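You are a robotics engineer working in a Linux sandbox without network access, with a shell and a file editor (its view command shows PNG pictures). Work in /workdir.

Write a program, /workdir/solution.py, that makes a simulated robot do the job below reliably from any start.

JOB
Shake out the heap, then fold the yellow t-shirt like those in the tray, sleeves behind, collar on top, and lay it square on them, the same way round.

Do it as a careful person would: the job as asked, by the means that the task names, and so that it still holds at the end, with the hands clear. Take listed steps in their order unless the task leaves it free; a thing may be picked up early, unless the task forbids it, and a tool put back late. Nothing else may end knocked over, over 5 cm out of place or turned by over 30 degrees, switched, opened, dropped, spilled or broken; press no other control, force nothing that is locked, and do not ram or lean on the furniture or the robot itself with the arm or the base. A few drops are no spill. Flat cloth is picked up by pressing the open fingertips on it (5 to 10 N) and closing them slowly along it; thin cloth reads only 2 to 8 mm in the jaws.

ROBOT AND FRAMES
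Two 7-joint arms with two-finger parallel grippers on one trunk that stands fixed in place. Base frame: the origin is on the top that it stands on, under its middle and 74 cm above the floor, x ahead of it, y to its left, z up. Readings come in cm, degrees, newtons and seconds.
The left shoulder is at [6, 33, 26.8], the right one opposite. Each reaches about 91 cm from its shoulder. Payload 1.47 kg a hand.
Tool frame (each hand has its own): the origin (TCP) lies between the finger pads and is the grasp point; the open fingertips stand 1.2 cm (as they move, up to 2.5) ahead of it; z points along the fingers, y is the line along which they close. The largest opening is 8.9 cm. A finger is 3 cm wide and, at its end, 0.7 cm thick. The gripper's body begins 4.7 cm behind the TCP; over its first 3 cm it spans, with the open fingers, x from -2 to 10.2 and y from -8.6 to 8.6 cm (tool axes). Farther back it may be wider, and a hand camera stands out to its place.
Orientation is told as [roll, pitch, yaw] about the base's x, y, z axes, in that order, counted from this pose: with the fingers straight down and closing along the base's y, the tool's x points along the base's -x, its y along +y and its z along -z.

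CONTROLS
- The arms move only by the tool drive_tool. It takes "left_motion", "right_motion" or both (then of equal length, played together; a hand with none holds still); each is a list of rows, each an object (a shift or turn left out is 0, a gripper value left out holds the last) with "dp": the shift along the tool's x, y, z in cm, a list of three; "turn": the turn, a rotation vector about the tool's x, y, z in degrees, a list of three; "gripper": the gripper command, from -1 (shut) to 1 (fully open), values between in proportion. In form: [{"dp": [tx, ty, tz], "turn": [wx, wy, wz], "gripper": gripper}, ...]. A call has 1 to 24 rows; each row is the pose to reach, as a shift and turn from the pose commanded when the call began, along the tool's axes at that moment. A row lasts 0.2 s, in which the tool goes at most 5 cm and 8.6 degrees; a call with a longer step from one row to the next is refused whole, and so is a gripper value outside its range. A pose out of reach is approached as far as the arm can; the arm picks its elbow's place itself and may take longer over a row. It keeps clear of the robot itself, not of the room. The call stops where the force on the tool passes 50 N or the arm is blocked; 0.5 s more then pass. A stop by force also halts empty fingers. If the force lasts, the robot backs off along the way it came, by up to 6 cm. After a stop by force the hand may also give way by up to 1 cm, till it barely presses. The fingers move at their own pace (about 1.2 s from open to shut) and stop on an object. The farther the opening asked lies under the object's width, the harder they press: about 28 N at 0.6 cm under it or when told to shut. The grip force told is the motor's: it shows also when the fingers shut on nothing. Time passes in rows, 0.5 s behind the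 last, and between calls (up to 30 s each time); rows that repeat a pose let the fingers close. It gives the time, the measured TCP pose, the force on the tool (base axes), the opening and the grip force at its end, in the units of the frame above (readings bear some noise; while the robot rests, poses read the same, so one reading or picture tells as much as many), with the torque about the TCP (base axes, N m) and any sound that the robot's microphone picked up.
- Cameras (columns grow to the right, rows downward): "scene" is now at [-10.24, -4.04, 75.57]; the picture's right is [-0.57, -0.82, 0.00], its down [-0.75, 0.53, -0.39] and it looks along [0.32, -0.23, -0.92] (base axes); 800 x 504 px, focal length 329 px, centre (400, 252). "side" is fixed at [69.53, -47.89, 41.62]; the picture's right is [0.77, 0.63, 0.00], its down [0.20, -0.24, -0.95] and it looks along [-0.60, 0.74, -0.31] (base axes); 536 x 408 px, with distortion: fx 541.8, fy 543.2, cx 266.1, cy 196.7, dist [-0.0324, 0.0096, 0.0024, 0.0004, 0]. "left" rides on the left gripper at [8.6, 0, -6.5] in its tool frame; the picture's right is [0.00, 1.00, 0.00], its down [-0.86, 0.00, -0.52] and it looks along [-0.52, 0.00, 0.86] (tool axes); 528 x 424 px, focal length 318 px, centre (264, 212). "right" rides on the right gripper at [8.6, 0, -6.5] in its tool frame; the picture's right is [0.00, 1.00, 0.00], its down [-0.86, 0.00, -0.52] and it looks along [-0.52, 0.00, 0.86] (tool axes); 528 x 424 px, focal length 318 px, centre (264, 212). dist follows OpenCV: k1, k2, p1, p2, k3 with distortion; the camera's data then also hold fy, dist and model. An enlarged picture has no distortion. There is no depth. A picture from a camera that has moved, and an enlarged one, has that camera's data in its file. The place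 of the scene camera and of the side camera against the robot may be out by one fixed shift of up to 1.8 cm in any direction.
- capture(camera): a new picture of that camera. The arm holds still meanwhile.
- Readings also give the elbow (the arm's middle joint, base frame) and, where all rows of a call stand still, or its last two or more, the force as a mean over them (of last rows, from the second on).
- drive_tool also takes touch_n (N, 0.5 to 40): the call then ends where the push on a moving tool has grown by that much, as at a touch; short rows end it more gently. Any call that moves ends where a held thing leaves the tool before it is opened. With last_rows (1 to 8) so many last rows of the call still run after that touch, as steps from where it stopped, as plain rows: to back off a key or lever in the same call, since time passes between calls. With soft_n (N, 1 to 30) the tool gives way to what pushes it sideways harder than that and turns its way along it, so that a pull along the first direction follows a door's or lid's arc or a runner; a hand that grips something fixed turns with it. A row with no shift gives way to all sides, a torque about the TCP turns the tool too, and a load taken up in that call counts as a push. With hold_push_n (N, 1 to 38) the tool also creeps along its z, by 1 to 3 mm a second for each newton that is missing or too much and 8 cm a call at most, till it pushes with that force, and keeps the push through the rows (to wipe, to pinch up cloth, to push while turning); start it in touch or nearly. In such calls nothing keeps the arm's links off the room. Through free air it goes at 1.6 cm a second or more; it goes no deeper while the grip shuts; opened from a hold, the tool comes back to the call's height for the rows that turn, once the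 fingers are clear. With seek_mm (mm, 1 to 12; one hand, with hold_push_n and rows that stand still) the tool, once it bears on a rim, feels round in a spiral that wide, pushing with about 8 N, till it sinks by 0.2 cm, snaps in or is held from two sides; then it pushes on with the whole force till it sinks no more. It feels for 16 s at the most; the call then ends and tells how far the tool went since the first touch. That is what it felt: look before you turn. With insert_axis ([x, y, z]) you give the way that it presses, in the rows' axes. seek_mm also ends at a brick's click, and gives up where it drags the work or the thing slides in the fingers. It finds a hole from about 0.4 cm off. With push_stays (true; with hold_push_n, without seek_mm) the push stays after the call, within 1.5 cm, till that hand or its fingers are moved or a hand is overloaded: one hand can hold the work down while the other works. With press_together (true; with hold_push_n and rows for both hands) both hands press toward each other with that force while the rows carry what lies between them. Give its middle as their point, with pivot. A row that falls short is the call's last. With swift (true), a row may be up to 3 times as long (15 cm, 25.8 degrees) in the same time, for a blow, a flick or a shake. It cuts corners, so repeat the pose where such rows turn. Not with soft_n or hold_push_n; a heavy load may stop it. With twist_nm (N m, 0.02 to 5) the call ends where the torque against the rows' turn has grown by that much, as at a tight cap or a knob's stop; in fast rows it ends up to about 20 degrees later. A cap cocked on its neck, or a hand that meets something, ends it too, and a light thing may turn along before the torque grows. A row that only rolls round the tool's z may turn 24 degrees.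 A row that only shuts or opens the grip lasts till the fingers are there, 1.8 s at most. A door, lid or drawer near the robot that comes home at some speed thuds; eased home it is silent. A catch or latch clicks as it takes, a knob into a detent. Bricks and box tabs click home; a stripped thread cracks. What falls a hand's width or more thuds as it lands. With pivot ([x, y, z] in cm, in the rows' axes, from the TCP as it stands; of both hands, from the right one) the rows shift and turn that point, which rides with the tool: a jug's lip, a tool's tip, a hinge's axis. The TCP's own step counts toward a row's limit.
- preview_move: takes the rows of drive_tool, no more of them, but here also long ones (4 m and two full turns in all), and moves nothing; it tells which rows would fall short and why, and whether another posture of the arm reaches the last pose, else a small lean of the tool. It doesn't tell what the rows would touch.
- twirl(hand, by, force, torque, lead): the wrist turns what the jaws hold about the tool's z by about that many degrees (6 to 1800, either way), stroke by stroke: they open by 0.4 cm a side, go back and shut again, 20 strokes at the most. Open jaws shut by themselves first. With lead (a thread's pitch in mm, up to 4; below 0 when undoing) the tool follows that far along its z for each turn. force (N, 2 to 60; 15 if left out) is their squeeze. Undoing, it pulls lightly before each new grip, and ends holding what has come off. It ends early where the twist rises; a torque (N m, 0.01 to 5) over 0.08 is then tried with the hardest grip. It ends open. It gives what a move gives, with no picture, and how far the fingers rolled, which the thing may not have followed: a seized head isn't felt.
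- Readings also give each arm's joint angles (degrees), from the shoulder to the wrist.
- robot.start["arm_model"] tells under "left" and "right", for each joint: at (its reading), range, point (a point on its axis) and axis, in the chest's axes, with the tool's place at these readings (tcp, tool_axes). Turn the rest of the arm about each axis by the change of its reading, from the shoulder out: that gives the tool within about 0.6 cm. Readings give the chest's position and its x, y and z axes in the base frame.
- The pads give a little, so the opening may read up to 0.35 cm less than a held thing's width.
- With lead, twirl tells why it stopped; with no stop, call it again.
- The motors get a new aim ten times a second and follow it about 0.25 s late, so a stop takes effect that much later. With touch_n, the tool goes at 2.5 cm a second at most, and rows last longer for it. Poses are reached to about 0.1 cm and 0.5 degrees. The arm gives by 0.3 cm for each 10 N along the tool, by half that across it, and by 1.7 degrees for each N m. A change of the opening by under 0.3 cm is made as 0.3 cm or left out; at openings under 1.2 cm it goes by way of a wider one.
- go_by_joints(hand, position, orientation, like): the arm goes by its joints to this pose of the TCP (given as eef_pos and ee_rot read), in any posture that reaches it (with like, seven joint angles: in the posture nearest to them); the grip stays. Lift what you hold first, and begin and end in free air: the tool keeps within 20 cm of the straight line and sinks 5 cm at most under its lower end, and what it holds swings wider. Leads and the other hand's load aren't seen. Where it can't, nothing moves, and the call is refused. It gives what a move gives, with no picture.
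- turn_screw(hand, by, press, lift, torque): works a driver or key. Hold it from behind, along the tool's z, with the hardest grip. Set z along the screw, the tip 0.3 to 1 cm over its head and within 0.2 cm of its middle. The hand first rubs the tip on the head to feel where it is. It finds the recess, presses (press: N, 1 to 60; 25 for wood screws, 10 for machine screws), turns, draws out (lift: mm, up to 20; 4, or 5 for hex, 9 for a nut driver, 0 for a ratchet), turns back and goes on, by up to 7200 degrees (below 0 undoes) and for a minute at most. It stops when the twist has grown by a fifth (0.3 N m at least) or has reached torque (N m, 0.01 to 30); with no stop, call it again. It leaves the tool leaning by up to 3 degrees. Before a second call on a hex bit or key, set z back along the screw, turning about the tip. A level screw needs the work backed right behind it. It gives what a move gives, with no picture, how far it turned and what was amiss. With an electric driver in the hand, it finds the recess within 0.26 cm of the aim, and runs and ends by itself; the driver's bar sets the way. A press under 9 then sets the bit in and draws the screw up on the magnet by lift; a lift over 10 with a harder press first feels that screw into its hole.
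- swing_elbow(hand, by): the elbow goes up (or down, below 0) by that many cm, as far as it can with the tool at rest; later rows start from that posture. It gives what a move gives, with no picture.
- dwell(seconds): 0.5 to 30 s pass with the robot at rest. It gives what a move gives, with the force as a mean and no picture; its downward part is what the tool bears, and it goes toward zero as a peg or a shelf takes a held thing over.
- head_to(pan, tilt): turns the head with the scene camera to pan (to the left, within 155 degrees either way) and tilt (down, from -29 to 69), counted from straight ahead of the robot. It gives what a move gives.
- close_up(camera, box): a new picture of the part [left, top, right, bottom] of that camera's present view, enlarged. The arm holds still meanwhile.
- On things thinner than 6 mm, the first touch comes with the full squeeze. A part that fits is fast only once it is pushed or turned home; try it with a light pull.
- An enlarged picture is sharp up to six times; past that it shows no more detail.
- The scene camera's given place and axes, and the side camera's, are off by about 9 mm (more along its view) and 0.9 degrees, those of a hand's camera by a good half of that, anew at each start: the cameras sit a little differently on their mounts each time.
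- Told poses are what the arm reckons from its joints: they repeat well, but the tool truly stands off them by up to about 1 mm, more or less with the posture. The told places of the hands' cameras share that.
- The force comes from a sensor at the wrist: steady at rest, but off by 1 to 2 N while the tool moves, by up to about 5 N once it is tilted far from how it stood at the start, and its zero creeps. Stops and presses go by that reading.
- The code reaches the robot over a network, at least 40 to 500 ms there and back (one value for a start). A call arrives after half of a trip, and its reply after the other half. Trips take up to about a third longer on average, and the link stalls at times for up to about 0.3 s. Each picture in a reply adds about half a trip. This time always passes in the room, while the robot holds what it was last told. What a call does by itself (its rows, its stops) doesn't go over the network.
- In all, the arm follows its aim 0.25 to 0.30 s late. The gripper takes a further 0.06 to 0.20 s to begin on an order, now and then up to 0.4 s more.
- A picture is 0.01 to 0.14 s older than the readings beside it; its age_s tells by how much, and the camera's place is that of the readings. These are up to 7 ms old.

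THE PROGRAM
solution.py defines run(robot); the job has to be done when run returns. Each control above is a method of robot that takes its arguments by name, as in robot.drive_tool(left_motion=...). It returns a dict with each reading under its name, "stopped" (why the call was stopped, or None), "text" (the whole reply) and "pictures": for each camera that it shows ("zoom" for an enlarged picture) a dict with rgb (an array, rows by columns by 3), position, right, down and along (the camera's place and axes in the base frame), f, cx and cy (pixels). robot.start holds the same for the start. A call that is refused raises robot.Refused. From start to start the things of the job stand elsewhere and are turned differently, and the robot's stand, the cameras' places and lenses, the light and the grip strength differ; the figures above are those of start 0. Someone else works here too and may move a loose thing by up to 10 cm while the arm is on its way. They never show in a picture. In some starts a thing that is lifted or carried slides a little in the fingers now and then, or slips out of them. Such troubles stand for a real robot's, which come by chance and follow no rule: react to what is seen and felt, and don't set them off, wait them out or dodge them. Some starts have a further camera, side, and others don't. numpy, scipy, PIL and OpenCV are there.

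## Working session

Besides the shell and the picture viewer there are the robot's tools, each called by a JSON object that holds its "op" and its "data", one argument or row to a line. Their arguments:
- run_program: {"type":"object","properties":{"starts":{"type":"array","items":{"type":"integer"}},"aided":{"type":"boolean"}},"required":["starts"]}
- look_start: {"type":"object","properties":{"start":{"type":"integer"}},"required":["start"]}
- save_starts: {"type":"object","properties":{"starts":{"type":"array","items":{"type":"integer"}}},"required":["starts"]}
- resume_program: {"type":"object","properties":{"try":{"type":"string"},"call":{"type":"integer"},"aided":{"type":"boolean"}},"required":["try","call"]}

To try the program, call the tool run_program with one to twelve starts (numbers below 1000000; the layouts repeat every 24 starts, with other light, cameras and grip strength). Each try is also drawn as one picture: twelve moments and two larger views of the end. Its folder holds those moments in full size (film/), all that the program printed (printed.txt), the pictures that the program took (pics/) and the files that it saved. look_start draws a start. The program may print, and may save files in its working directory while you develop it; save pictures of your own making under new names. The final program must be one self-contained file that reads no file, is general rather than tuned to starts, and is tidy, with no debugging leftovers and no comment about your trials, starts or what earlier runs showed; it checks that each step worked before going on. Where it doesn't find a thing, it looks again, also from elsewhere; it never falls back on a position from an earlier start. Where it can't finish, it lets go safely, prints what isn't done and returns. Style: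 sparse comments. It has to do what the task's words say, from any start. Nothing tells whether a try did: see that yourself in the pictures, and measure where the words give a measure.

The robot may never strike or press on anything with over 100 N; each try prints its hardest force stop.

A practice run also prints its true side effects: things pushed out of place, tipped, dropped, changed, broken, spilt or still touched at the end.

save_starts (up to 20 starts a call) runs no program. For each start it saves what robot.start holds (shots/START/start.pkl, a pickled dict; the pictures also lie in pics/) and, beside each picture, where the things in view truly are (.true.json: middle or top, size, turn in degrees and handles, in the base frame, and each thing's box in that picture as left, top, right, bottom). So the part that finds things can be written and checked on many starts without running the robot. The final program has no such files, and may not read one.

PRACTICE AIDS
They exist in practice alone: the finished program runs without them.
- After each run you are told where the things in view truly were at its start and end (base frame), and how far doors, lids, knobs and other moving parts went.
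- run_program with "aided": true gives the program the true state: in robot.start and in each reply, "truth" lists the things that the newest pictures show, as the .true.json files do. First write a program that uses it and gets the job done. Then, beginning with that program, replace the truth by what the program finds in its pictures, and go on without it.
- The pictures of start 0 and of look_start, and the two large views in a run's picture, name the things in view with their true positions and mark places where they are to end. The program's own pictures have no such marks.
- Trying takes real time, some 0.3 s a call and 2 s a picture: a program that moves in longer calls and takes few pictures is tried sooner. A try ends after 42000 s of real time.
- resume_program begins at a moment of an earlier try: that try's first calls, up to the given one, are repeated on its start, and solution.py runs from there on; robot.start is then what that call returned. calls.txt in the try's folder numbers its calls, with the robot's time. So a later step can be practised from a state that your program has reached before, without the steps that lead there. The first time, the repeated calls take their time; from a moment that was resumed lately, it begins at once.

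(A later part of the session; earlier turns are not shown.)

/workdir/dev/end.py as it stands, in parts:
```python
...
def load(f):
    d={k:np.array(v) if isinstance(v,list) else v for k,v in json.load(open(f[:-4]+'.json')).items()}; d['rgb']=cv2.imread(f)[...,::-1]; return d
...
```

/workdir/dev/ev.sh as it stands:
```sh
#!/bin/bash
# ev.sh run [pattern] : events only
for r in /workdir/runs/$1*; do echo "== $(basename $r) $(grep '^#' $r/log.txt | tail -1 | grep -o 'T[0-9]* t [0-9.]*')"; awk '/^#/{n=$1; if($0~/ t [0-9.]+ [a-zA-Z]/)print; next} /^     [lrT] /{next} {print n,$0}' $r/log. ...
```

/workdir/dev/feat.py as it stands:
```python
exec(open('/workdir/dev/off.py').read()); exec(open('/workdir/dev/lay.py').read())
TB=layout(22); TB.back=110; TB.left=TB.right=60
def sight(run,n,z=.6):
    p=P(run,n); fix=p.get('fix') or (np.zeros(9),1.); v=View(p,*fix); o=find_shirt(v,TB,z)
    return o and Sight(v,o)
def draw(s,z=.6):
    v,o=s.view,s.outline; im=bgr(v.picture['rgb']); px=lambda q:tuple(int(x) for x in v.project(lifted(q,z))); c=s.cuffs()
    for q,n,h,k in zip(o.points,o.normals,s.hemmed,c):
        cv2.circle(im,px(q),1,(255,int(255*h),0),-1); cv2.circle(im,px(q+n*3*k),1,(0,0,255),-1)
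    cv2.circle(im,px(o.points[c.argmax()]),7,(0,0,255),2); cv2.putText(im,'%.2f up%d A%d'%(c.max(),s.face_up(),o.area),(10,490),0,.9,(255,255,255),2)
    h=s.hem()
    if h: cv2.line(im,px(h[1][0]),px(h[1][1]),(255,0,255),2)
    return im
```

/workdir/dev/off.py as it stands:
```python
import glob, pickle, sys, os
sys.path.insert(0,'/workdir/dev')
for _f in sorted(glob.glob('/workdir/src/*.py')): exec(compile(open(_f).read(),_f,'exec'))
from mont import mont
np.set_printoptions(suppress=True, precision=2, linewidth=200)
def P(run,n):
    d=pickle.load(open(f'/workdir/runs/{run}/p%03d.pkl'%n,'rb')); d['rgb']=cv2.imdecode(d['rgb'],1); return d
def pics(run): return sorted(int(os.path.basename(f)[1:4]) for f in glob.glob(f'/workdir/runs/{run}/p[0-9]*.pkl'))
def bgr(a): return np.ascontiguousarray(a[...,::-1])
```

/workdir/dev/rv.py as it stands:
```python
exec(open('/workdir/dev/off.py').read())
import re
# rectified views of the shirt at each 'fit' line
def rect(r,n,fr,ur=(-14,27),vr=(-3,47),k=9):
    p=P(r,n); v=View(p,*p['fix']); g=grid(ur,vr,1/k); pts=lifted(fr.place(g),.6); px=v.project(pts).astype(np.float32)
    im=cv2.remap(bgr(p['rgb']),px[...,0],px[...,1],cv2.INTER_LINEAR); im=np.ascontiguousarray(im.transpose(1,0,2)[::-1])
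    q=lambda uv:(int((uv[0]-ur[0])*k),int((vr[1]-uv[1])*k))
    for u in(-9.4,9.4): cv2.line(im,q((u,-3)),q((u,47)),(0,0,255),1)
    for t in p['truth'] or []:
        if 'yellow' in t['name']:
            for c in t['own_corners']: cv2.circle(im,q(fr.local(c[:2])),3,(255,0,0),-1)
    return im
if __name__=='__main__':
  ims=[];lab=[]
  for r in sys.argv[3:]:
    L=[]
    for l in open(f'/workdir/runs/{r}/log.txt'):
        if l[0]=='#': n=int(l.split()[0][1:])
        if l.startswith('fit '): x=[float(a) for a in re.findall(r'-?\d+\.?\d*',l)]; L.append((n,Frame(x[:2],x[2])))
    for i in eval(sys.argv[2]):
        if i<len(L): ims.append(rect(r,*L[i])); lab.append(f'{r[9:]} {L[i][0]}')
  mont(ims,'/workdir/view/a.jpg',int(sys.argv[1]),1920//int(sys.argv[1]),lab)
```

```bash
cd /workdir; python3 dev/st.py 045 2>&1 | cut -c5-215;  dev/ev.sh 045 "Trying|Starting|corner|Letting|blocked|not neatly" 130 | grep -B1 -v "^==" | grep -v "^--" | head -40; python3 dev/rv.py 8 "[2,3]" $(cd runs; ls -d 045*)
```

```text
456 len 22.3 neck0 [-0.5 19.0] G [-0.1  4.2] -0.3 hang u  0.9 drop 16.9 dz  0.2 E [ 0.2 -3.4] -2.5 laid [  0.2  10.9] end [-24.0  -6.4] edges [ 18.7   8.3 -18.4  -6.2] skew 44.9 w 1.03 0.84 lean 8 8
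457 len 21.9 neck0 [-0.2 20.3] G [ 0.5  4.0]  0.7 hang u  0.1 drop 19.4 dz  0.0 E [-0.1 -7.4] -3.7 laid [-0.9 16.6] end [ 0.1  9.2] edges [ 0.2  0.9 -0.8 -1.1] skew  3.5 w 0.88 0.84 lean 12 19
458 len 21.6 neck0 [  0.5  19.5] G [-0.1  4.0] -0.2 hang u  1.1 drop 17.8 dz -0.0 E [-0.0 -7.1] -3.9 laid [  0.5  13.9] end [ 1.2  7.0] edges [ 0.4 -0.2  1.4 -1.6] skew -4.6 w 0.51 0.82 lean 11 12
464 len 21.8 neck0 [  0.1  20.4] G [-0.1  4.1]  1.0 hang u -0.0 drop 19.4 dz  0.0 E [-0.1 -7.3] -3.2 laid [-1.3 14.9] end [-0.6  7.9] edges [ 0.1  2.1 -0.8 -1.5] skew  0.9 w 1.04 0.79 lean 12 18
469 len 22.3 neck0 [  0.1  20.1] G [ 0.0  4.0]  0.7 hang u  1.6 drop 19.2 dz  0.2 E [-0.2 -7.0] -4.3 laid [  0.3  17.3] end [  1.5  10.9] edges [-0.1  0.1 -0.5 -0.1] skew  1.2 w 0.96 0.93 lean 12 19
471 len 21.4 neck0 [-0.2 19.6] G [ 0.4  4.1]  0.6 hang u -0.2 drop 19.0 dz  0.1 E [-0.0 -7.5] -3.2 laid [-0.9 15.8] end [-0.0  8.3] edges [-0.2  1.0 -0.7 -1.1] skew  4.1 w 0.89 0.78 lean 12 29
475 len 21.8 neck0 [-0.1 20.2] G [-0.0  4.1]  1.1 hang u  0.9 drop 19.2 dz -0.0 E [ 0.0 -7.3] -2.3 laid [-0.2 17.0] end [ 0.5  9.7] edges [-0.6 -0.0 -0.0  0.7] skew  1.0 w 0.88 0.75 lean 11 18
477 len 21.6 neck0 [  0.9  20.5] G [ 0.3  4.0]  0.4 hang u  1.0 drop 20.2 dz  0.0 E [ 0.0 -7.2] -3.1 laid [-0.1 18.1] end [  1.0  11.1] edges [ 0.0 -0.1  0.4  0.4] skew  1.9 w 0.77 0.67 lean 12 18
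479 len 21.2 neck0 [-0.3 19.9] G [ 0.1  4.1]  0.1 hang u  0.8 drop 18.8 dz  0.0 E [ 0.1 -7.2] -2.7 laid [  0.2  16.6] end [ 1.2  9.1] edges [-0.2  0.6  1.0 -0.9] skew -0.4 w 1.04 0.8 lean 12 19
== 045_start456 T2924 t 317.6
#156 corner 1 11.77 4.57 ['left']
#195 drive_tool [16] {} T2465 t 267.0 stopped in row 14 (left hand): the arm was blocked (arm near the robot's body); the commande
#195 ! stopped in row 14 (left hand): the arm was blocked (arm near the robot's body); the commanded pose is now the measured one
#195 Letting go early: stopped in row 14 (left hand): the arm was blocked (arm near the robot's body); the commanded pose is now t
#229 Starting over: the shirt does not lie square on the pile.
== 045_start458 T3029 t 325.6
#156 corner 1 9.21 3.49 ['left']
#216 Starting over: the shirt does not lie square on the pile.
== 045_start460 T2051 t 255.7
#145 Trying again: the cloth is not in the fingers.
#166 Starting over: the shirt has lost its shape.
== 045_start461 T1973 t 241.7
#165 Starting over: the shirt has lost its shape.
== 045_start463 T2234 t 284.6
#219 Starting over: a step failed again and again.
== 045_start471 T3358 t 355.6
#177 corner 1 10.31 3.29 ['left']
== 045_start479 T2964 t 310.4
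#157 corner 1 10.64 2.06 ['left']
```

View /workdir/view/a.jpg

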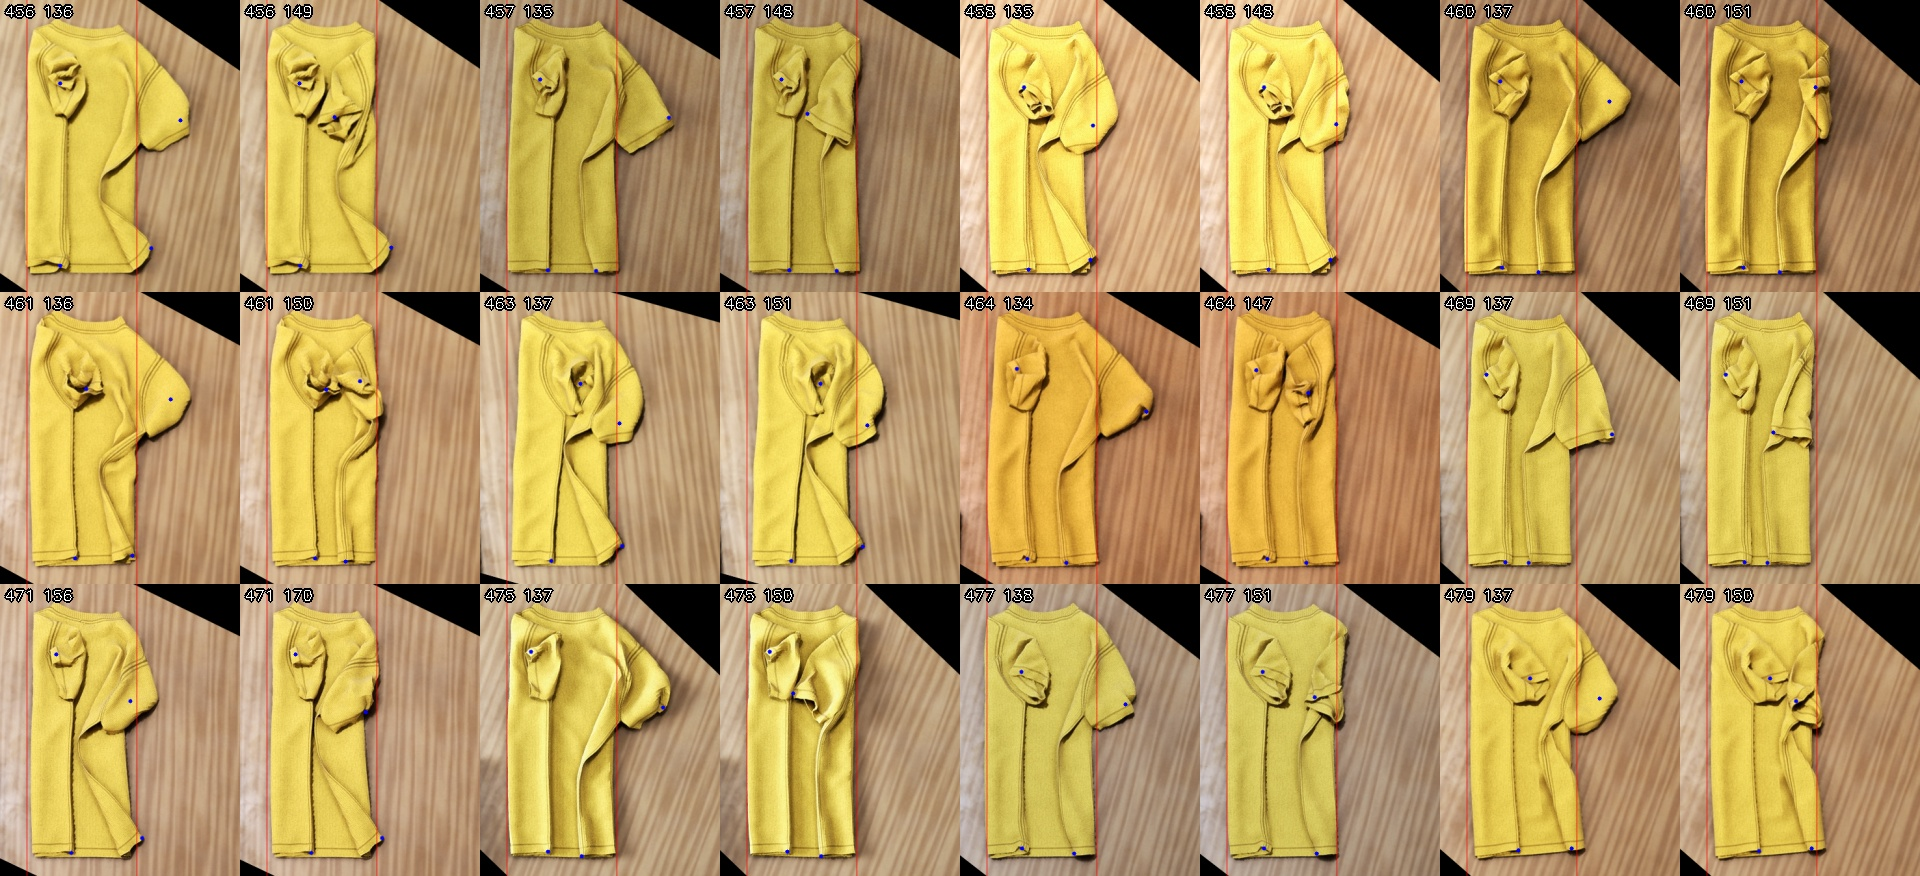

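```bash
cd /workdir && grep -E -A3 "^#(18[6-9]|19[0-5]) (drive|go_by)|^stack end" runs/045_start456/log.txt | grep -v "^--\|     T\|capture" | cut -c1-190 | tail -26; cat dev/fk.py | head -40; cat dev/fitmast.py | head -30; python3 -c "
import pickle;d=pickle.load(open('shots/456/start.pkl','rb'));print([(j['range']) for j in d['arm_model']['left']['joints']] if 'joints' in d['arm_model']['left'] else d['arm_model']['left'])" | cut -c1-600
```

```text
#186 drive_tool [12] {'swift': True} T1983 t 248.6  
     l [-51.75, 18.87, 13.91] [-8.0, -0.3, -79.8] [0.3, 0.1, -0.4] 6.24 0.1 [153  24  15 103  -8  46 -88]
     r [-48.89, 4.26, 13.81] [8.1, 0.1, 100.0] [0.2, -0.3, -0.1] 6.19 0.1 [ 140   39    6   79    2   57 -137]
#187 go_by_joints [] {'hand': 'right'} T1984 t 249.6  
     r [-48.87, 4.29, 13.83] [8.1, 0.1, 99.9] [0.1, -0.4, -0.2] 6.19 0.1 [ 145   39   -1   79    8   57 -140]
#189 drive_tool [1] {'swift': True} T1986 t 251.3  
     l [-51.72, 18.82, 6.48] [-7.9, 0.1, -79.8] [-0.2, 0.3, -0.2] 6.24 0.0 [154  31  14 106 -11  36 -87]
     r [-49.08, 4.2, 6.41] [8.1, 0.0, 100.4] [0.1, -0.3, -0.3] 6.19 0.1 [ 146   44   -2   82   10   49 -142]
#191 drive_tool [2] {'touch_n': 12} T2011 t 253.6  
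     l [-51.69, 18.83, 3.02] [-8.0, 0.0, -79.8] [0.5, -0.4, 1.9] 6.24 0.3 [154  35  13 106 -12  32 -86]
     r [-49.0, 4.21, 2.91] [8.1, 0.0, 99.9] [0.2, 0.1, 0.5] 6.19 0.3 [ 145   48   -1   82   10   45 -142]
#192 drive_tool [8] {'hold_push_n': 6} T2070 t 256.4  
     l [-54.71, 18.23, 3.37] [-8.5, 0.1, -79.7] [1.8, -0.4, 7.6] 1.03 17.9 [154  39  13  98 -13  35 -85]
     r [-52.23, 3.9, 3.24] [8.3, -0.5, 99.9] [1.3, 0.7, 8.5] 0.84 20.5 [ 147   52   -1   74    8   48 -139]
stack end [array([-26.4, -31. ,   8.9, 342.5,  -0. ,  -9. ,   0. ]), array([ -40.4,  -24.9,    8.8, -197.5,    0. ,   18. ,    0. ])]
#193 drive_tool [13] {} T2166 t 259.8  
     l [-64.11, 13.33, 30.98] [-21.4, 7.3, -72.2] [0.6, -2.8, 0.0] 0.91 14.9 [152  38  18  59  -6  62 -85]
     r [-59.28, -1.44, 30.43] [22.2, -26.7, 108.4] [-0.7, 2.6, -1.4] 0.77 18.3 [ 157   26   -2   84   -2   36 -138]
#194 drive_tool [13] {} T2341 t 263.8  
     l [-34.41, -6.43, 31.63] [0.1, 0.1, -17.8] [1.5, -0.8, -0.6] 0.89 14.5 [133  18   3  80  -1  82 -62]
     r [-20.29, -12.52, 31.15] [-39.8, -15.3, 162.2] [-1.3, 0.6, -0.8] 0.77 18.2 [ 157  -43    8  150  -39   65 -159]
#195 drive_tool [16] {} T2465 t 267.0 stopped in row 14 (left hand): the arm was blocked (arm near the robot's body); the commanded pose is now the measured one 
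     l [-39.02, -20.81, 13.01] [-13.3, -11.4, -17.2] [1.5, -0.3, -1.6] 0.89 15.1 [140  48 -10  67 -10  59 -60]
     r [-25.11, -27.13, 13.33] [-14.6, -4.8, 162.5] [-0.6, 0.1, -0.4] 0.77 18.6 [ 162  -23   16  157  -13   45 -156]
     ! stops so far: 1
exec(open('/workdir/dev/off.py').read())
import re
AM=pickle.load(open('/workdir/shots/7/start.pkl','rb'))['arm_model']
def fk(h,J):
    m=AM[h]; P_=np.array(m['point']+[m['tcp']],float)+(0,0,26.8); A=np.array(m['axis'],float)
    for i in range(7):
        R=Rotation.from_rotvec(A[i]*(J[i]-m['at'][i]),degrees=True)
        P_[i+1:]=R.apply(P_[i+1:]-P_[i])+P_[i]
        if i<6: A[i+1:]=R.apply(A[i+1:])
    return P_,A
def states(pat):
    for f in sorted(glob.glob(f'/workdir/runs/{pat}/log.txt')):
        L=open(f).read().split('\n#')
        for blk in L:
            for m in re.finditer(r'\n     ([lr]) (\[.*?\]) (\[.*?\]) .*\[([- \d]+)\]',blk):
                yield f.split('/')[-2],blk.split()[0],{'l':'left','r':'right'}[m[1]],np.array(eval(m[2])),np.array(eval(m[3])),np.array(m[4].split(),float),blk
if __name__=='__main__':
    out=[]
    z=np.arange(8,72,1.); mast=np.c_[-(z-8)*0.235,0*z,z]
    for r,n,h,p,o,J,blk in states(sys.argv[1]):
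        P_,A=fk(h,J); s=np.linspace(0,1,21); fa=P_[3]+s[:,None]*(P_[4]-P_[3])
        d=length(fa[:,None]-mast); i,j=np.unravel_index(d.argmin(),d.shape)
        lat=(mast[j]-fa[i])@A[5]
        out.append((d.min(),r,n,h,p,J,s[i],z[j],lat,'LEANT'*('leant' in blk)+'BLOCK'*('blocked' in blk)+'BODY'*("robot's body" in blk)))
    for o in sorted(out,key=lambda o:o[0])[:45]: print('%.1f'%o[0],*o[1:6],'s %.2f z %d lat %.1f'%o[6:9],o[9])
exec(open('/workdir/dev/off.py').read())
import re,collections
D=[]
for s in(4,5,2,7):
    for h,p,m,t in pickle.load(open(f'runs/026_start{s}/pv.pkl','rb')):
        k='ok' if 'every row' in t else ('other' if 'another posture' in t else 'none')
        D.append((s,h,p,m,k,'body' in t,'row 1' in t))
print(len(D))
for zs in((0,6),(6,20),(20,35),(35,60)):
    print(zs)
    for lo in range(-4,6,1):
        c=collections.Counter((d[4]+('1' if d[6] else '')) for d in D if lo<=d[3]<lo+1 and zs[0]<=at_tips(d[2])[2]<zs[1]); print('  ',lo,dict(sorted(c.items())))
print(collections.Counter((d[4],d[5]) for d in D))
D=[d for d in D if (d[4]=='ok' or d[5])]
y=np.array([d[4]=='ok' for d in D]); r1=np.array([d[6] for d in D]); L=np.array([d[1]=='left' for d in D])
S=np.zeros((len(D),12,4)); lim=np.zeros(len(D)); AX=np.zeros((len(D),3,3))
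for h,k in(('left',L),('right',~L)):
    P_=np.array([d[2] for d in D])[k]; S[k],lim[k]=arm_spheres(h,P_); AX[k]=tool_axes(P_)
pickle.dump((y,r1,L,S,lim,AX,[d[0] for d in D]),open('/tmp/fm.pkl','wb'))
{'at': [37.11, -20.55, -16.37, 132.99, -6.24, 66.84, -155.76], 'range': [[-175.0, 175.0], [-116.0, 118.0], [-175.0, 175.0], [-3.0, 181.0], [-175.0, 175.0], [-95.0, 178.0], [-175.0, 175.0]], 'point': [[6.0, 33.0, 0.0], [6.0, 33.0, 0.0], [-2.2, 39.21, 27.44], [2.45, 37.54, 29.21], [34.3, 24.17, 22.87], [34.3, 24.17, 22.87], [41.25, 21.06, 13.18]], 'axis': [[0.0, 0.0, -1.0], [0.6033, 0.7975, 0.0], [0.28, -0.2118, -0.9364], [0.3684, 0.9244, -0.099], [-0.8394, 0.3765, 0.3921], [0.4096, 0.9123, 0.001], [-0.0016, -0.0004, 1.0]], 'slides': [False, False, False, False, False, False, False], 'tcp': [41.
```

```bash
cd /workdir && ls && wc -l src/*.py && cat src/d_job.py
```

```text
dev
pics
runs
shots
solution.py
src
start0
view
  410 src/a_motion.py
  418 src/b_vision.py
  285 src/c_moves.py
  455 src/d_job.py
 1568 total
AIMS = [(0, 62), (155, 69), (-155, 69), (75, 66), (-75, 66)]
ROUNDS = 5
HALF_FOLD, ROUNDED_EDGES = 39.0, 1.0
HEM_ZONE, WAIST, SLEEVE_ZONE = (0, 8), 16, (24, 44)


def aims_at(xy):
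    """The head's aims, the likeliest for this place first."""
    return sorted(AIMS[:3], key=lambda aim: abs(wrap(aim[0] - bearing(xy)))) + AIMS[3:]


class Job:
    """Each stage looks at the shirt, then either finds its goal reached or makes one move toward it."""

    def __init__(self, robot):
        self.arms = Arms(robot)
        self.head, self.hands = Head(self.arms), Handler(self.arms)
        self.behind, self.sighted = False, set()
        self.table = self.ground = self.spreading = self.folding = self.shirt = None
        self.shaken, self.missed, self.watchful = False, [], True
        globals()["FIX"] = lambda: (self.head.correction, self.head.gains)  # DEV

    def face(self, behind, hands=HANDS):
        """Takes the hands to the front or the back, where the camera is first matched to the fingertips."""
        self.arms.park(behind, hands)
        if behind in self.sighted:
            return
        self.sighted.add(behind)
        for x, y in ((-30, 15), (-50, 9)) if behind else ((34, 26), (52, 9)):
            goals = {hand: pose((x, y * SIDE[hand]), 14, azimuth(hand, (x, y * SIDE[hand])), (0, 35 * SIDE[hand]))
                     for hand in hands}
            self.arms.follow(self.arms.route({hand: swing(hand, self.arms.tip(hand), goal, 3)
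                                              for hand, goal in goals.items()}).stages[0], 6.0)
            self.head.look(*aims_at((x, y))[0])
            for hand in hands:
                self.head.sight_fingertips(hand)
        print("calib", np.round(self.head.correction, 3).tolist(), len(self.head.sightings), np.abs(self.head.misses(self.head.correction)).max())  # DEV
        self.arms.park(behind, hands)

    def find_pile(self, near):
        for aim in aims_at(near):
            rough = find_pile(self.head.look(*aim), PILE_TOP)
            if rough and self.head.shows(rough.outline.points):
                pile = find_pile(self.head.zoom(lifted(rough.outline.points, PILE_TOP), 6), PILE_TOP)
                if pile:
                    pile.size += ROUNDED_EDGES
                    print("pile", pile.frame.origin, pile.frame.angle, pile.size)  # DEV
                    return pile
        raise GiveUp("the pile in the tray was not found")

    def survey(self):
        self.arms.park(False)
        self.head.look()
        self.head.balance_white()
        front = self.head.wide
        near = self.find_pile((1, 0)).frame.origin
        self.behind = bool(near[0] < 5)
        self.face(self.behind)
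        self.table = Table(self.head.view(front), self.head.look(*AIMS[1]) if self.behind else None)
        self.plan(near)
        return True

    def plan(self, near):
        self.table.pile = self.find_pile(near)
        self.ground = Ground(self.table, self.behind)
        self.spreading, self.folding = self.ground.folding_places()
        print("table", self.table.front, self.table.back, self.table.left, self.table.right, "place", self.folding.origin, self.folding.angle)  # DEV

    def follow_tray(self):
        """Plans anew round the tray; if it stands where it stood, its colour is no guide in this light."""
        before = self.table.pile.frame.origin
        self.arms.park(self.behind)
        with contextlib.suppress(GiveUp):
            self.plan(before)
        self.watchful = length(self.table.pile.frame.origin - before) > 1

    def see(self, z=0.6, near=None):
        for aim in aims_at(self.spreading.origin if near is None else near):
            rough = find_shirt(self.head.look(*aim), self.table, z)
            if rough and self.head.shows(rough.points):
                view = self.head.zoom(lifted(rough.points, z), 4)
                print("SEE")  # DEV
                return Sight(view, find_shirt(view, self.table, z) or rough)
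        raise GiveUp("the yellow shirt was not found on the table")

    def take(self, sight, *moves, margin=-4):
        def confirm():
            view = self.head.look(*self.head.aim)
            if self.watchful and self.table.pile_has_moved(view):
                raise TrayMoved("the tray has been moved")
            if sight.has_moved(view, self.table):
                raise Setback("the shirt has been moved")
        free = [move for move in moves if all(map(self.table.admits, move.grips.values()))]
        return self.hands.take(free, margin, confirm)

    def best_cuff(self, sight, hand, weights=1.0):
        """The score and grip of the edge that is most like a cuff, among those that suit the hand."""
        points = sight.outline.points
        fingers = points + np.multiply.outer((-2.5, 2.5), sight.outline.outward(1.5))
        open_ground = (self.table.clear(fingers).min(0) > 2) & (self.table.inside(points) > 1)
        radius = length(points - SHOULDER[hand][:2])
        in_reach = np.interp(radius, (16, 23, 69, 80), (0.01, 1, 1, 0.01))
        scores = (sight.cuffs() + 0.01) * weights * open_ground * in_reach
        for point in self.missed:
            scores *= np.interp(length(points - point), (4, 6), (0.4, 1))
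        if not open_ground.any():
            raise Spoilt("no edge of the shirt lies free")
        print("cuff", hand, scores.max(), sight.edge(scores.argmax()))  # DEV
        return scores.max(), Grip(*sight.edge(scores.argmax()))

    def draw_out(self, sight):
        """Lifts the shirt by a cuff and lays it out on the working side; gives the hand, which keeps its hold."""
        lead, other = self.ground.sides
        hand = other if self.best_cuff(sight, other)[0] > 1.3 * self.best_cuff(sight, lead)[0] else lead
        if (sight.outline.centre[0] < -3) != self.behind:
            self.face(not self.behind, [hand])
            sight = self.see(near=sight.outline.centre)
        _, grip = self.best_cuff(sight, hand)
        self.missed.append(grip.point)
        lift, lay = self.take(sight, dragging(hand, grip, self.ground.dragging_line(hand)))
        self.hands.carry(lift, 7.0)
        self.missed.clear()
        self.hands.carry(lay, 5.0)
        return hand

    def stretch_and_shake(self):
        """Shakes the shirt out between both hands and lays it down."""
        def hanger(limit=99.0, slack=0.0):
            points = {hand: self.arms.tip(hand)[XY] for hand in self.ground.sides}
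            width = min(length(np.subtract(*points.values())) - slack, limit)
            return Hanger(points, width, 30, self.spreading.moved(35))

        loose = hanger(limit=39)
        self.hands.carry(*self.hands.ways(loose.lift(-17)), 6.0)
        self.hands.carry(*self.hands.ways(hanger().ways([(loose.goal.moved(-17), loose.height, 54)])), touch_n=3.5)
        taut = hanger(slack=2.5)
        print("span", taut.width + 2.5)  # DEV
        shake, lay = self.hands.ways(taut.shake(-17), taut.lay(-1))
        self.hands.carry(shake, 13.0)
        self.hands.carry(lay, 5.0)

    def far_cuff(self, sight, held):
        """Weights for the outline of a trailing shirt: its free cuff is at the far end, on the side of the print."""
        points, chest = sight.outline.points, sight.chest_print()
        far = length(points - held)
        weights = np.interp(far.max() - far, (2.5, 7, 20), (1, 0.15, 0.01))
        if len(chest) > 1:
            line = Frame(held, bearing(sight.outline.centre - held))
            side = np.clip(line.local(chest.mean(0))[0] / 3, -1, 1)
            weights *= np.interp(side * line.local(points)[:, 0], (-5, -1), (0.2, 1))
        return weights

    def hang_by_cuffs(self, sight):
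        """Ends with the hem in view. If a corner of the hem was taken instead, the other cuff comes to lie free."""
        first = self.draw_out(sight)
        second = OTHER[first]
        wipes = {hand: 5 * side * self.spreading.u for hand, side in self.ground.sides.items()}
        sight = self.see()
        _, grip = self.best_cuff(sight, second, self.far_cuff(sight, self.arms.tip(first)[XY]))
        for _ in range(2):
            self.take(sight, Move({second: grip}))
            self.stretch_and_shake()
            held = [self.arms.tip(hand)[XY] for hand in (first, second)]
            self.hands.release({second: wipes[second]}, 3.2)
            self.arms.park(self.behind, [second])
            sight = self.see()
            distances = [length(sight.outline.points - point) for point in held]
            score, grip = self.best_cuff(sight, second, (distances[0] > 25) & (distances[1] > 12))
            if sight.hem_side() or score < 0.6:
                break
        self.hands.release({first: wipes[first]}, 3.2)

    def hang_by_hem(self, sight, hem, ends):
        """Shakes the shirt out by its hem and lays it face down, or crosswise if the hands have to change over."""
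        def move(order, goal, trail=1):
            held = dict(zip(self.ground.sides, order))
            goal = Frame(goal.moved(1.5).origin, goal.angle + 180 * (trail < 0))
            points = {hand: grip.point for hand, grip in held.items()}
            hanger = Hanger(points, length(np.subtract(*points.values())) + 0.6, 42, goal)
            return Move(held, hanger.lift(20 * trail), hanger.shake(20 * trail), hanger.lay(trail))

        def corner(end, side):
            choices = [Grip(sight.edge_near(end - inset * side * hem.u)[0], -hem.v) for inset in (2.4, 4, 6)]
            return max(choices, key=self.table.admits)

        grips = [corner(end, side) for end, side in zip(ends, (-1, 1))]
        grips = grips[::-1] if sight.face_up() else grips
        goal = self.spreading
        if abs(wrap(between(grips[0].point, grips[1].point).angle - self.ground.angle)) < 110:
            moves = [move(grips, goal)]
        else:
            goal = self.ground.turning_place()
            moves = [move(grips[::-1], goal, trail) for trail in (0.75, -0.75)]
        lift, shake, lay = self.take(sight, *moves)
        self.shirt, self.shaken = None, False
        self.hands.carry(lift, 6.0)
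        self.hands.carry(shake, 13.0)
        self.hands.carry(lay)
        self.hands.release({hand: -2.5 * goal.v for hand in HANDS})
        self.shirt, self.shaken = goal, goal is self.spreading

    def lies_flat(self, sight):
        frame = sight.fit(self.shirt, BODY)
        misfit, sleeves = sight.misfit(frame, BODY), [sight.extent(frame, side, *SLEEVE_ZONE) for side in (-1, 1)]
        print("flat", frame.origin, frame.angle, misfit.mean(), misfit.max(), sleeves, sight.face_up())  # DEV
        if misfit.mean() < 1.5:
            self.shirt = frame
        return (misfit.mean() < 0.6 and misfit.max() < 3 and min(sleeves) > 16.5 and not sight.face_up()
                and length(frame.place(BODY) - self.spreading.place(BODY)).max() < 7)

    def shake_out(self):
        sight = self.see()
        if self.shaken and self.lies_flat(sight):
            return True
        hem = sight.hem(self.shirt)
        print("hem", hem and hem[1].tolist(), sight.face_up())  # DEV
        if hem:
            with contextlib.suppress(OutOfReach):
                return self.hang_by_hem(sight, *hem)
        self.shirt, self.shaken = None, False
        return self.hang_by_cuffs(sight)

    def crease(self):
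        return self.table.pile.size[0] / 2 - 0.1

    def follow_shirt(self, sight):
        """Refits the shirt's frame to those of its edges that are not folded in."""
        model = [BODY[np.abs(BODY[:, 0]) < self.crease() - 1]]
        model += [BODY[side * BODY[:, 0] > 15] for side in (-1, 1)
                  if min(sight.extent(self.shirt, side, low, low + 7) for low in (0, 15)) > 14]
        self.shirt = sight.fit(self.shirt, np.vstack(model), 3.0)
        misfit = sight.misfit(self.shirt, model[0])
        print("fit", self.shirt.origin, self.shirt.angle, misfit.mean(), misfit.max(), np.array([[sight.extent(self.shirt, s, *b) for b in ((0, 5), (10, 20), (24, 32), (32, 44))] for s in (-1, 1)]).round(1).tolist())  # DEV
        if misfit.mean() > 1.0:
            raise Spoilt("the shirt has lost its shape")

    def sleeve_grip(self, sight, side):
        """The grip on the sleeve, if that still lies out."""
        shirt = self.shirt
        u, v = sight.outermost(shirt, side, *SLEEVE_ZONE)
        if u < self.crease() + 3:
            return None
        edge, normal = sight.edge_near(shirt.place((side * u, np.clip(v - 2, 31, 33.5) if u > 16.4 else v)))
        return Grip(edge, normal + 0.5 * side * shirt.u, 1.6)

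    def seam_grip(self, sight, side, v):
        """The grip on the side seam at this height, if it still lies out there."""
        u = sight.extent(self.shirt, side, v - 1, v + 1)
        return Grip(self.shirt.place((side * u, v)), side * self.shirt.u, 1.9) if u > self.crease() + 4 else None

    def fold_side(self, sight, side, sleeve):
        """Folds with both hands if they reach, else with the nearer one: the middle of the seam, then the sleeve."""
        def arcs(shirt, points, raised=0.7):
            ways = {}
            for hand, point in points.items():
                u, v = shirt.local(point)
                on_sleeve = v > SLEEVE_ZONE[0]
                overlap = raised / 10 + (-0.4 if on_sleeve else 1.6)
                end = shirt.place((side * (2 * self.crease() - overlap) - u, v + 1.5 * (on_sleeve and len(points) == 1)))
                ways[hand] = fold_arc(point, end, 2.5 if on_sleeve else 1.9, raised)
            return ways

        def move(held):
            if not draw:
                return Move(held, arcs(shirt, {hand: grip.point for hand, grip in held.items()}))
            ways = {hand: drawing(grip.point, draw * side * shirt.u + along * shirt.v) for hand, grip in held.items()}
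            ends = {hand: way[-1][XY] for hand, way in ways.items()}
            return Move(held, ways, arcs(shirt.moved(0, side * draw), ends, DRAW_HEIGHT))

        shirt, corner, stages = self.shirt, self.seam_grip(sight, side, 3.5), None
        draw, along = shirt.local(self.folding.origin) * (side, 1)
        draw, along = min(draw, DRAW + 2) * (draw > 4), np.clip(along + 1.5, -2, 2)
        if corner:
            with contextlib.suppress(OutOfReach):
                stages = self.take(sight, *(move({hand: sleeve, OTHER[hand]: corner}) for hand in HANDS),
                                   margin=-2 if draw else 1.5)
        if not stages:
            draw, grip = 0, self.seam_grip(sight, side, WAIST) or sleeve
            stages = self.take(sight, *(move({hand: grip}) for hand in HANDS))
        print("side", side, list(stages[0]), draw, shirt.local(self.arms.tip(list(stages[0])[0])[XY]))  # DEV
        self.shirt = shirt.moved(0, side * draw)
        self.hands.carry(stages[0])
        if draw:
            trailing_edges = shirt.local(sight.outline.points[::4])
            trailing_edges = trailing_edges[np.abs(side * trailing_edges[:, 0] + 6) < 11]
            self.shirt = self.see().fit(self.shirt, trailing_edges, 3.0)
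            print("drawn", shirt.local(self.shirt.origin), self.shirt.angle - shirt.angle)  # DEV
            points = {hand: self.arms.tip(hand)[XY] for hand in HANDS}
            self.hands.carry(*self.hands.ways(arcs(self.shirt, points, DRAW_HEIGHT)))
        self.hands.release({hand: -3.5 * side * shirt.u for hand in stages[0]})

    def fold_corner(self, sight, side):
        """Folds in a corner of the hem that did not follow the sleeve."""
        shirt = self.shirt
        u, v = sight.outermost(shirt, side, *HEM_ZONE)
        grip = Grip(*sight.edge_near(shirt.place((side * u, v + 2.5))), 1.9)
        grip.opening += 1
        arc = fold_arc(grip.point, shirt.place((side * (2 * self.crease() - 16), 3.2)), 1.9,
                       turn=wrap(bearing(side * shirt.u) - bearing(grip.normal)))
        ways, = self.take(sight, *(Move({hand: grip}, {hand: arc}) for hand in HANDS))
        print("corner", side, u, v, list(ways))  # DEV
        self.hands.carry(ways)
        self.hands.release({hand: -3.5 * side * shirt.u for hand in ways})

    def fold_sides(self):
        sight = self.see()
        self.follow_shirt(sight)
        first = int(np.sign(self.spreading.local(self.folding.origin)[0]))
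        for side in (first, -first):
            sleeve = self.sleeve_grip(sight, side)
            if sleeve:
                return self.fold_side(sight, side, sleeve)
            waist = sight.extent(self.shirt, side, 15, 22)
            if sight.extent(self.shirt, side, *HEM_ZONE) > min(waist, self.crease()) + 1.2:
                return self.fold_corner(sight, side)
        return True

    def fold_in_half(self):
        sight = self.see(1.2)
        if Packet(sight.outline, self.shirt.angle).is_like(self.table.pile):
            return True
        self.follow_shirt(sight)
        shirt = self.shirt
        grips = {}
        for hand, side in self.ground.sides.items():
            edge = sight.extent(shirt, side, 1, 6)
            grips[hand] = Grip(shirt.place((side * np.clip(6.2, edge - 2.6, edge - 1.5), 0)), -shirt.v, 2.6, 8)
        shoulders = [side * sight.extent(shirt, side, 30, 42) for side in (-1, 1)]
        apart = length(np.subtract(*(grip.point for grip in grips.values())))
        apart = np.clip(np.ptp(shoulders) - 5.2, apart - 1.5, apart)
        goal = shirt.moved(2.6 + HALF_FOLD, np.mean(shoulders))
        arcs = {hand: fold_arc(grips[hand].point, goal.place((side * apart / 2, 0)), 3)
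                for hand, side in self.ground.sides.items()}
        self.hands.carry(*self.take(sight, Move(grips, arcs)))
        self.hands.release({hand: 2.5 * shirt.v for hand in grips})

    def stack(self):
        """Takes the packet at its fold and lays it over onto the pile, which brings the collar on top."""
        pile = self.table.pile = self.find_pile(self.table.pile.frame.origin)
        sight = self.see(1.2)
        packet = Packet(sight.outline, self.shirt.angle)
        if not packet.is_like(pile):
            raise Spoilt("the folded shirt has come apart")
        fold = packet.frame.moved(-packet.size[1] / 2)
        grips = {hand: Grip(fold.place((side * (sight.extent(fold, side, 1, 6) - 2.4), 0)), -fold.v, 4, 8, 0.9)
                 for hand, side in self.ground.sides.items()}
        points = {hand: grip.point for hand, grip in grips.items()}
        goal = Frame(pile.frame.place((0, 3.6 - pile.size[1] / 2)), pile.frame.angle + 180)
        hanger = Hanger(points, length(np.subtract(*points.values())), 20.5, goal)
        peel, lay = self.take(sight, Move(grips, hanger.peel(-hanger.drop), hanger.lay(-1, PILE_TOP + 2.1)))
        lay = {hand: [unwound(at, pile.frame.v) for at in way] for hand, way in lay.items()}
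        print("stack end", [w[-1] for w in lay.values()])  # DEV
        if min(self.arms.width(hand) for hand in HANDS) < 0.5:
            self.hands.release({hand: -2 * fold.v for hand in HANDS}, 3.2)
            raise Setback("not all layers are in the fingers")
        try:
            self.hands.carry(peel)
            self.hands.carry(lay, 2.5)
            self.hands.release({hand: 3 * goal.v for hand in grips})
        except Setback as setback:
            print(f"Letting go early: {setback}.")
            self.let_go()
        return True

    def pat_down(self):
        pile = self.table.pile
        self.arms.park(self.behind)
        for place in ((0, 1), (-4.5, -8), (4.5, -8)):
            with contextlib.suppress(OutOfReach):
                self.hands.pat(pile.frame.place(place), pile.frame.angle, PILE_TOP)
        self.arms.park(self.behind)
        return True

    def inspect(self):
        pile = self.table.pile
        laid = self.see(PILE_TOP + 2, pile.frame.origin).on_pile(pile)
        local = pile.frame.local(laid.outline.points)
        edges = np.array([-local.min(0), local.max(0)]) - pile.size / 2
        print("edges", edges.ravel(), laid.frame.angle - pile.frame.angle, laid.size, laid.fill)  # DEV
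        skew = abs(wrap(laid.frame.angle - pile.frame.angle))
        if np.abs(edges).max() > TOLERANCE or skew > 9 or not laid.is_like(pile):
            raise Spoilt("the shirt does not lie square on the pile")
        return True

    def clear_pile(self):
        """Takes the shirt back to the table if it lies on the pile, pinching it well away from the tray's rim."""
        pile = self.table.pile
        outline = self.see(PILE_TOP + 2, pile.frame.origin).outline
        spots = pile.frame.place(grid((-4, 5), (-6, 7), 2.0).reshape(-1, 2))
        depths = -outline.outside(spots)
        if depths.max() < 1.5:
            return True
        grip = Grip(spots[depths.argmax()] + 2 * pile.frame.v, pile.frame.v, 3.5, 0, PILE_TOP + 1.5)
        lift, lay = self.hands.take([dragging(hand, grip, self.ground.dragging_line(hand)) for hand in HANDS], -4)
        self.hands.carry(lift, 7.0)
        self.hands.carry(lay, 5.0)
        self.hands.release({hand: (0, 0) for hand in lay}, 3.2)

    def let_go(self):
        """Lays down whatever hangs from the hands, then opens and lifts them."""
        hanging = [hand for hand in self.ground.sides if self.hands.holds(hand) and self.arms.tip(hand)[Z] > 10][:1] \
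            if self.ground else []
        for hand in sorted(HANDS, key=lambda hand: hand in hanging):
            with contextlib.suppress(Setback):
                if hand in hanging:
                    tip, line = self.arms.tip(hand), self.ground.dragging_line(hand)
                    turn = azimuth(hand, line.place((0, DIAGONAL / 2))) - tip[HEADING]
                    self.arms.park(self.behind, [OTHER[hand]])
                    for ways in self.hands.ways(*trailing(hand, pose(tip, tip[Z], 0), line, turn)):
                        self.arms.follow(ways, 6.0)
            with contextlib.suppress(Setback):
                if self.hands.holds(hand) or self.arms.tip(hand)[Z] < 10:
                    self.hands.release({hand: (0, 0)})

    def complete(self, stage, moves):
        for _ in range(moves + 1):
            print("STAGE", stage.__name__)  # DEV
            try:
                if stage():
                    return
            except Setback as setback:
                print(f"Trying again: {setback}.")
                self.let_go()
                if isinstance(setback, TrayMoved):
                    self.follow_tray()
            self.arms.park(self.behind)
            checkpoint(self, stage)  # DEV
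        raise Spoilt("a step failed again and again")

    def work(self):
        self.complete(self.survey, 2)
        stages = [(self.clear_pile, 3), (self.shake_out, 10), (self.fold_sides, 7), (self.fold_in_half, 3),
                  (self.stack, 3), (self.pat_down, 1), (self.inspect, 0)]
        for first in [1] + [0] * (ROUNDS - 1):
            try:
                for stage, moves in stages[first:]:
                    if skip(stage): continue  # DEV
                    self.complete(stage, moves)
                return
            except Spoilt as spoilt:
                print(f"Starting over: {spoilt}.")
                restart(self)  # DEV
                self.shaken = False
        raise GiveUp("the shirt would not fold neatly")


def run(robot):
    job = Job(robot)
    try:
        job.work()
        print("The shirt is folded and lies on the pile.")
    except (GiveUp, Spoilt, robot.Refused) as reason:
        job.let_go()
        job.arms.park(job.behind)
        print(f"The shirt is not neatly folded on the pile: {reason}.")
```

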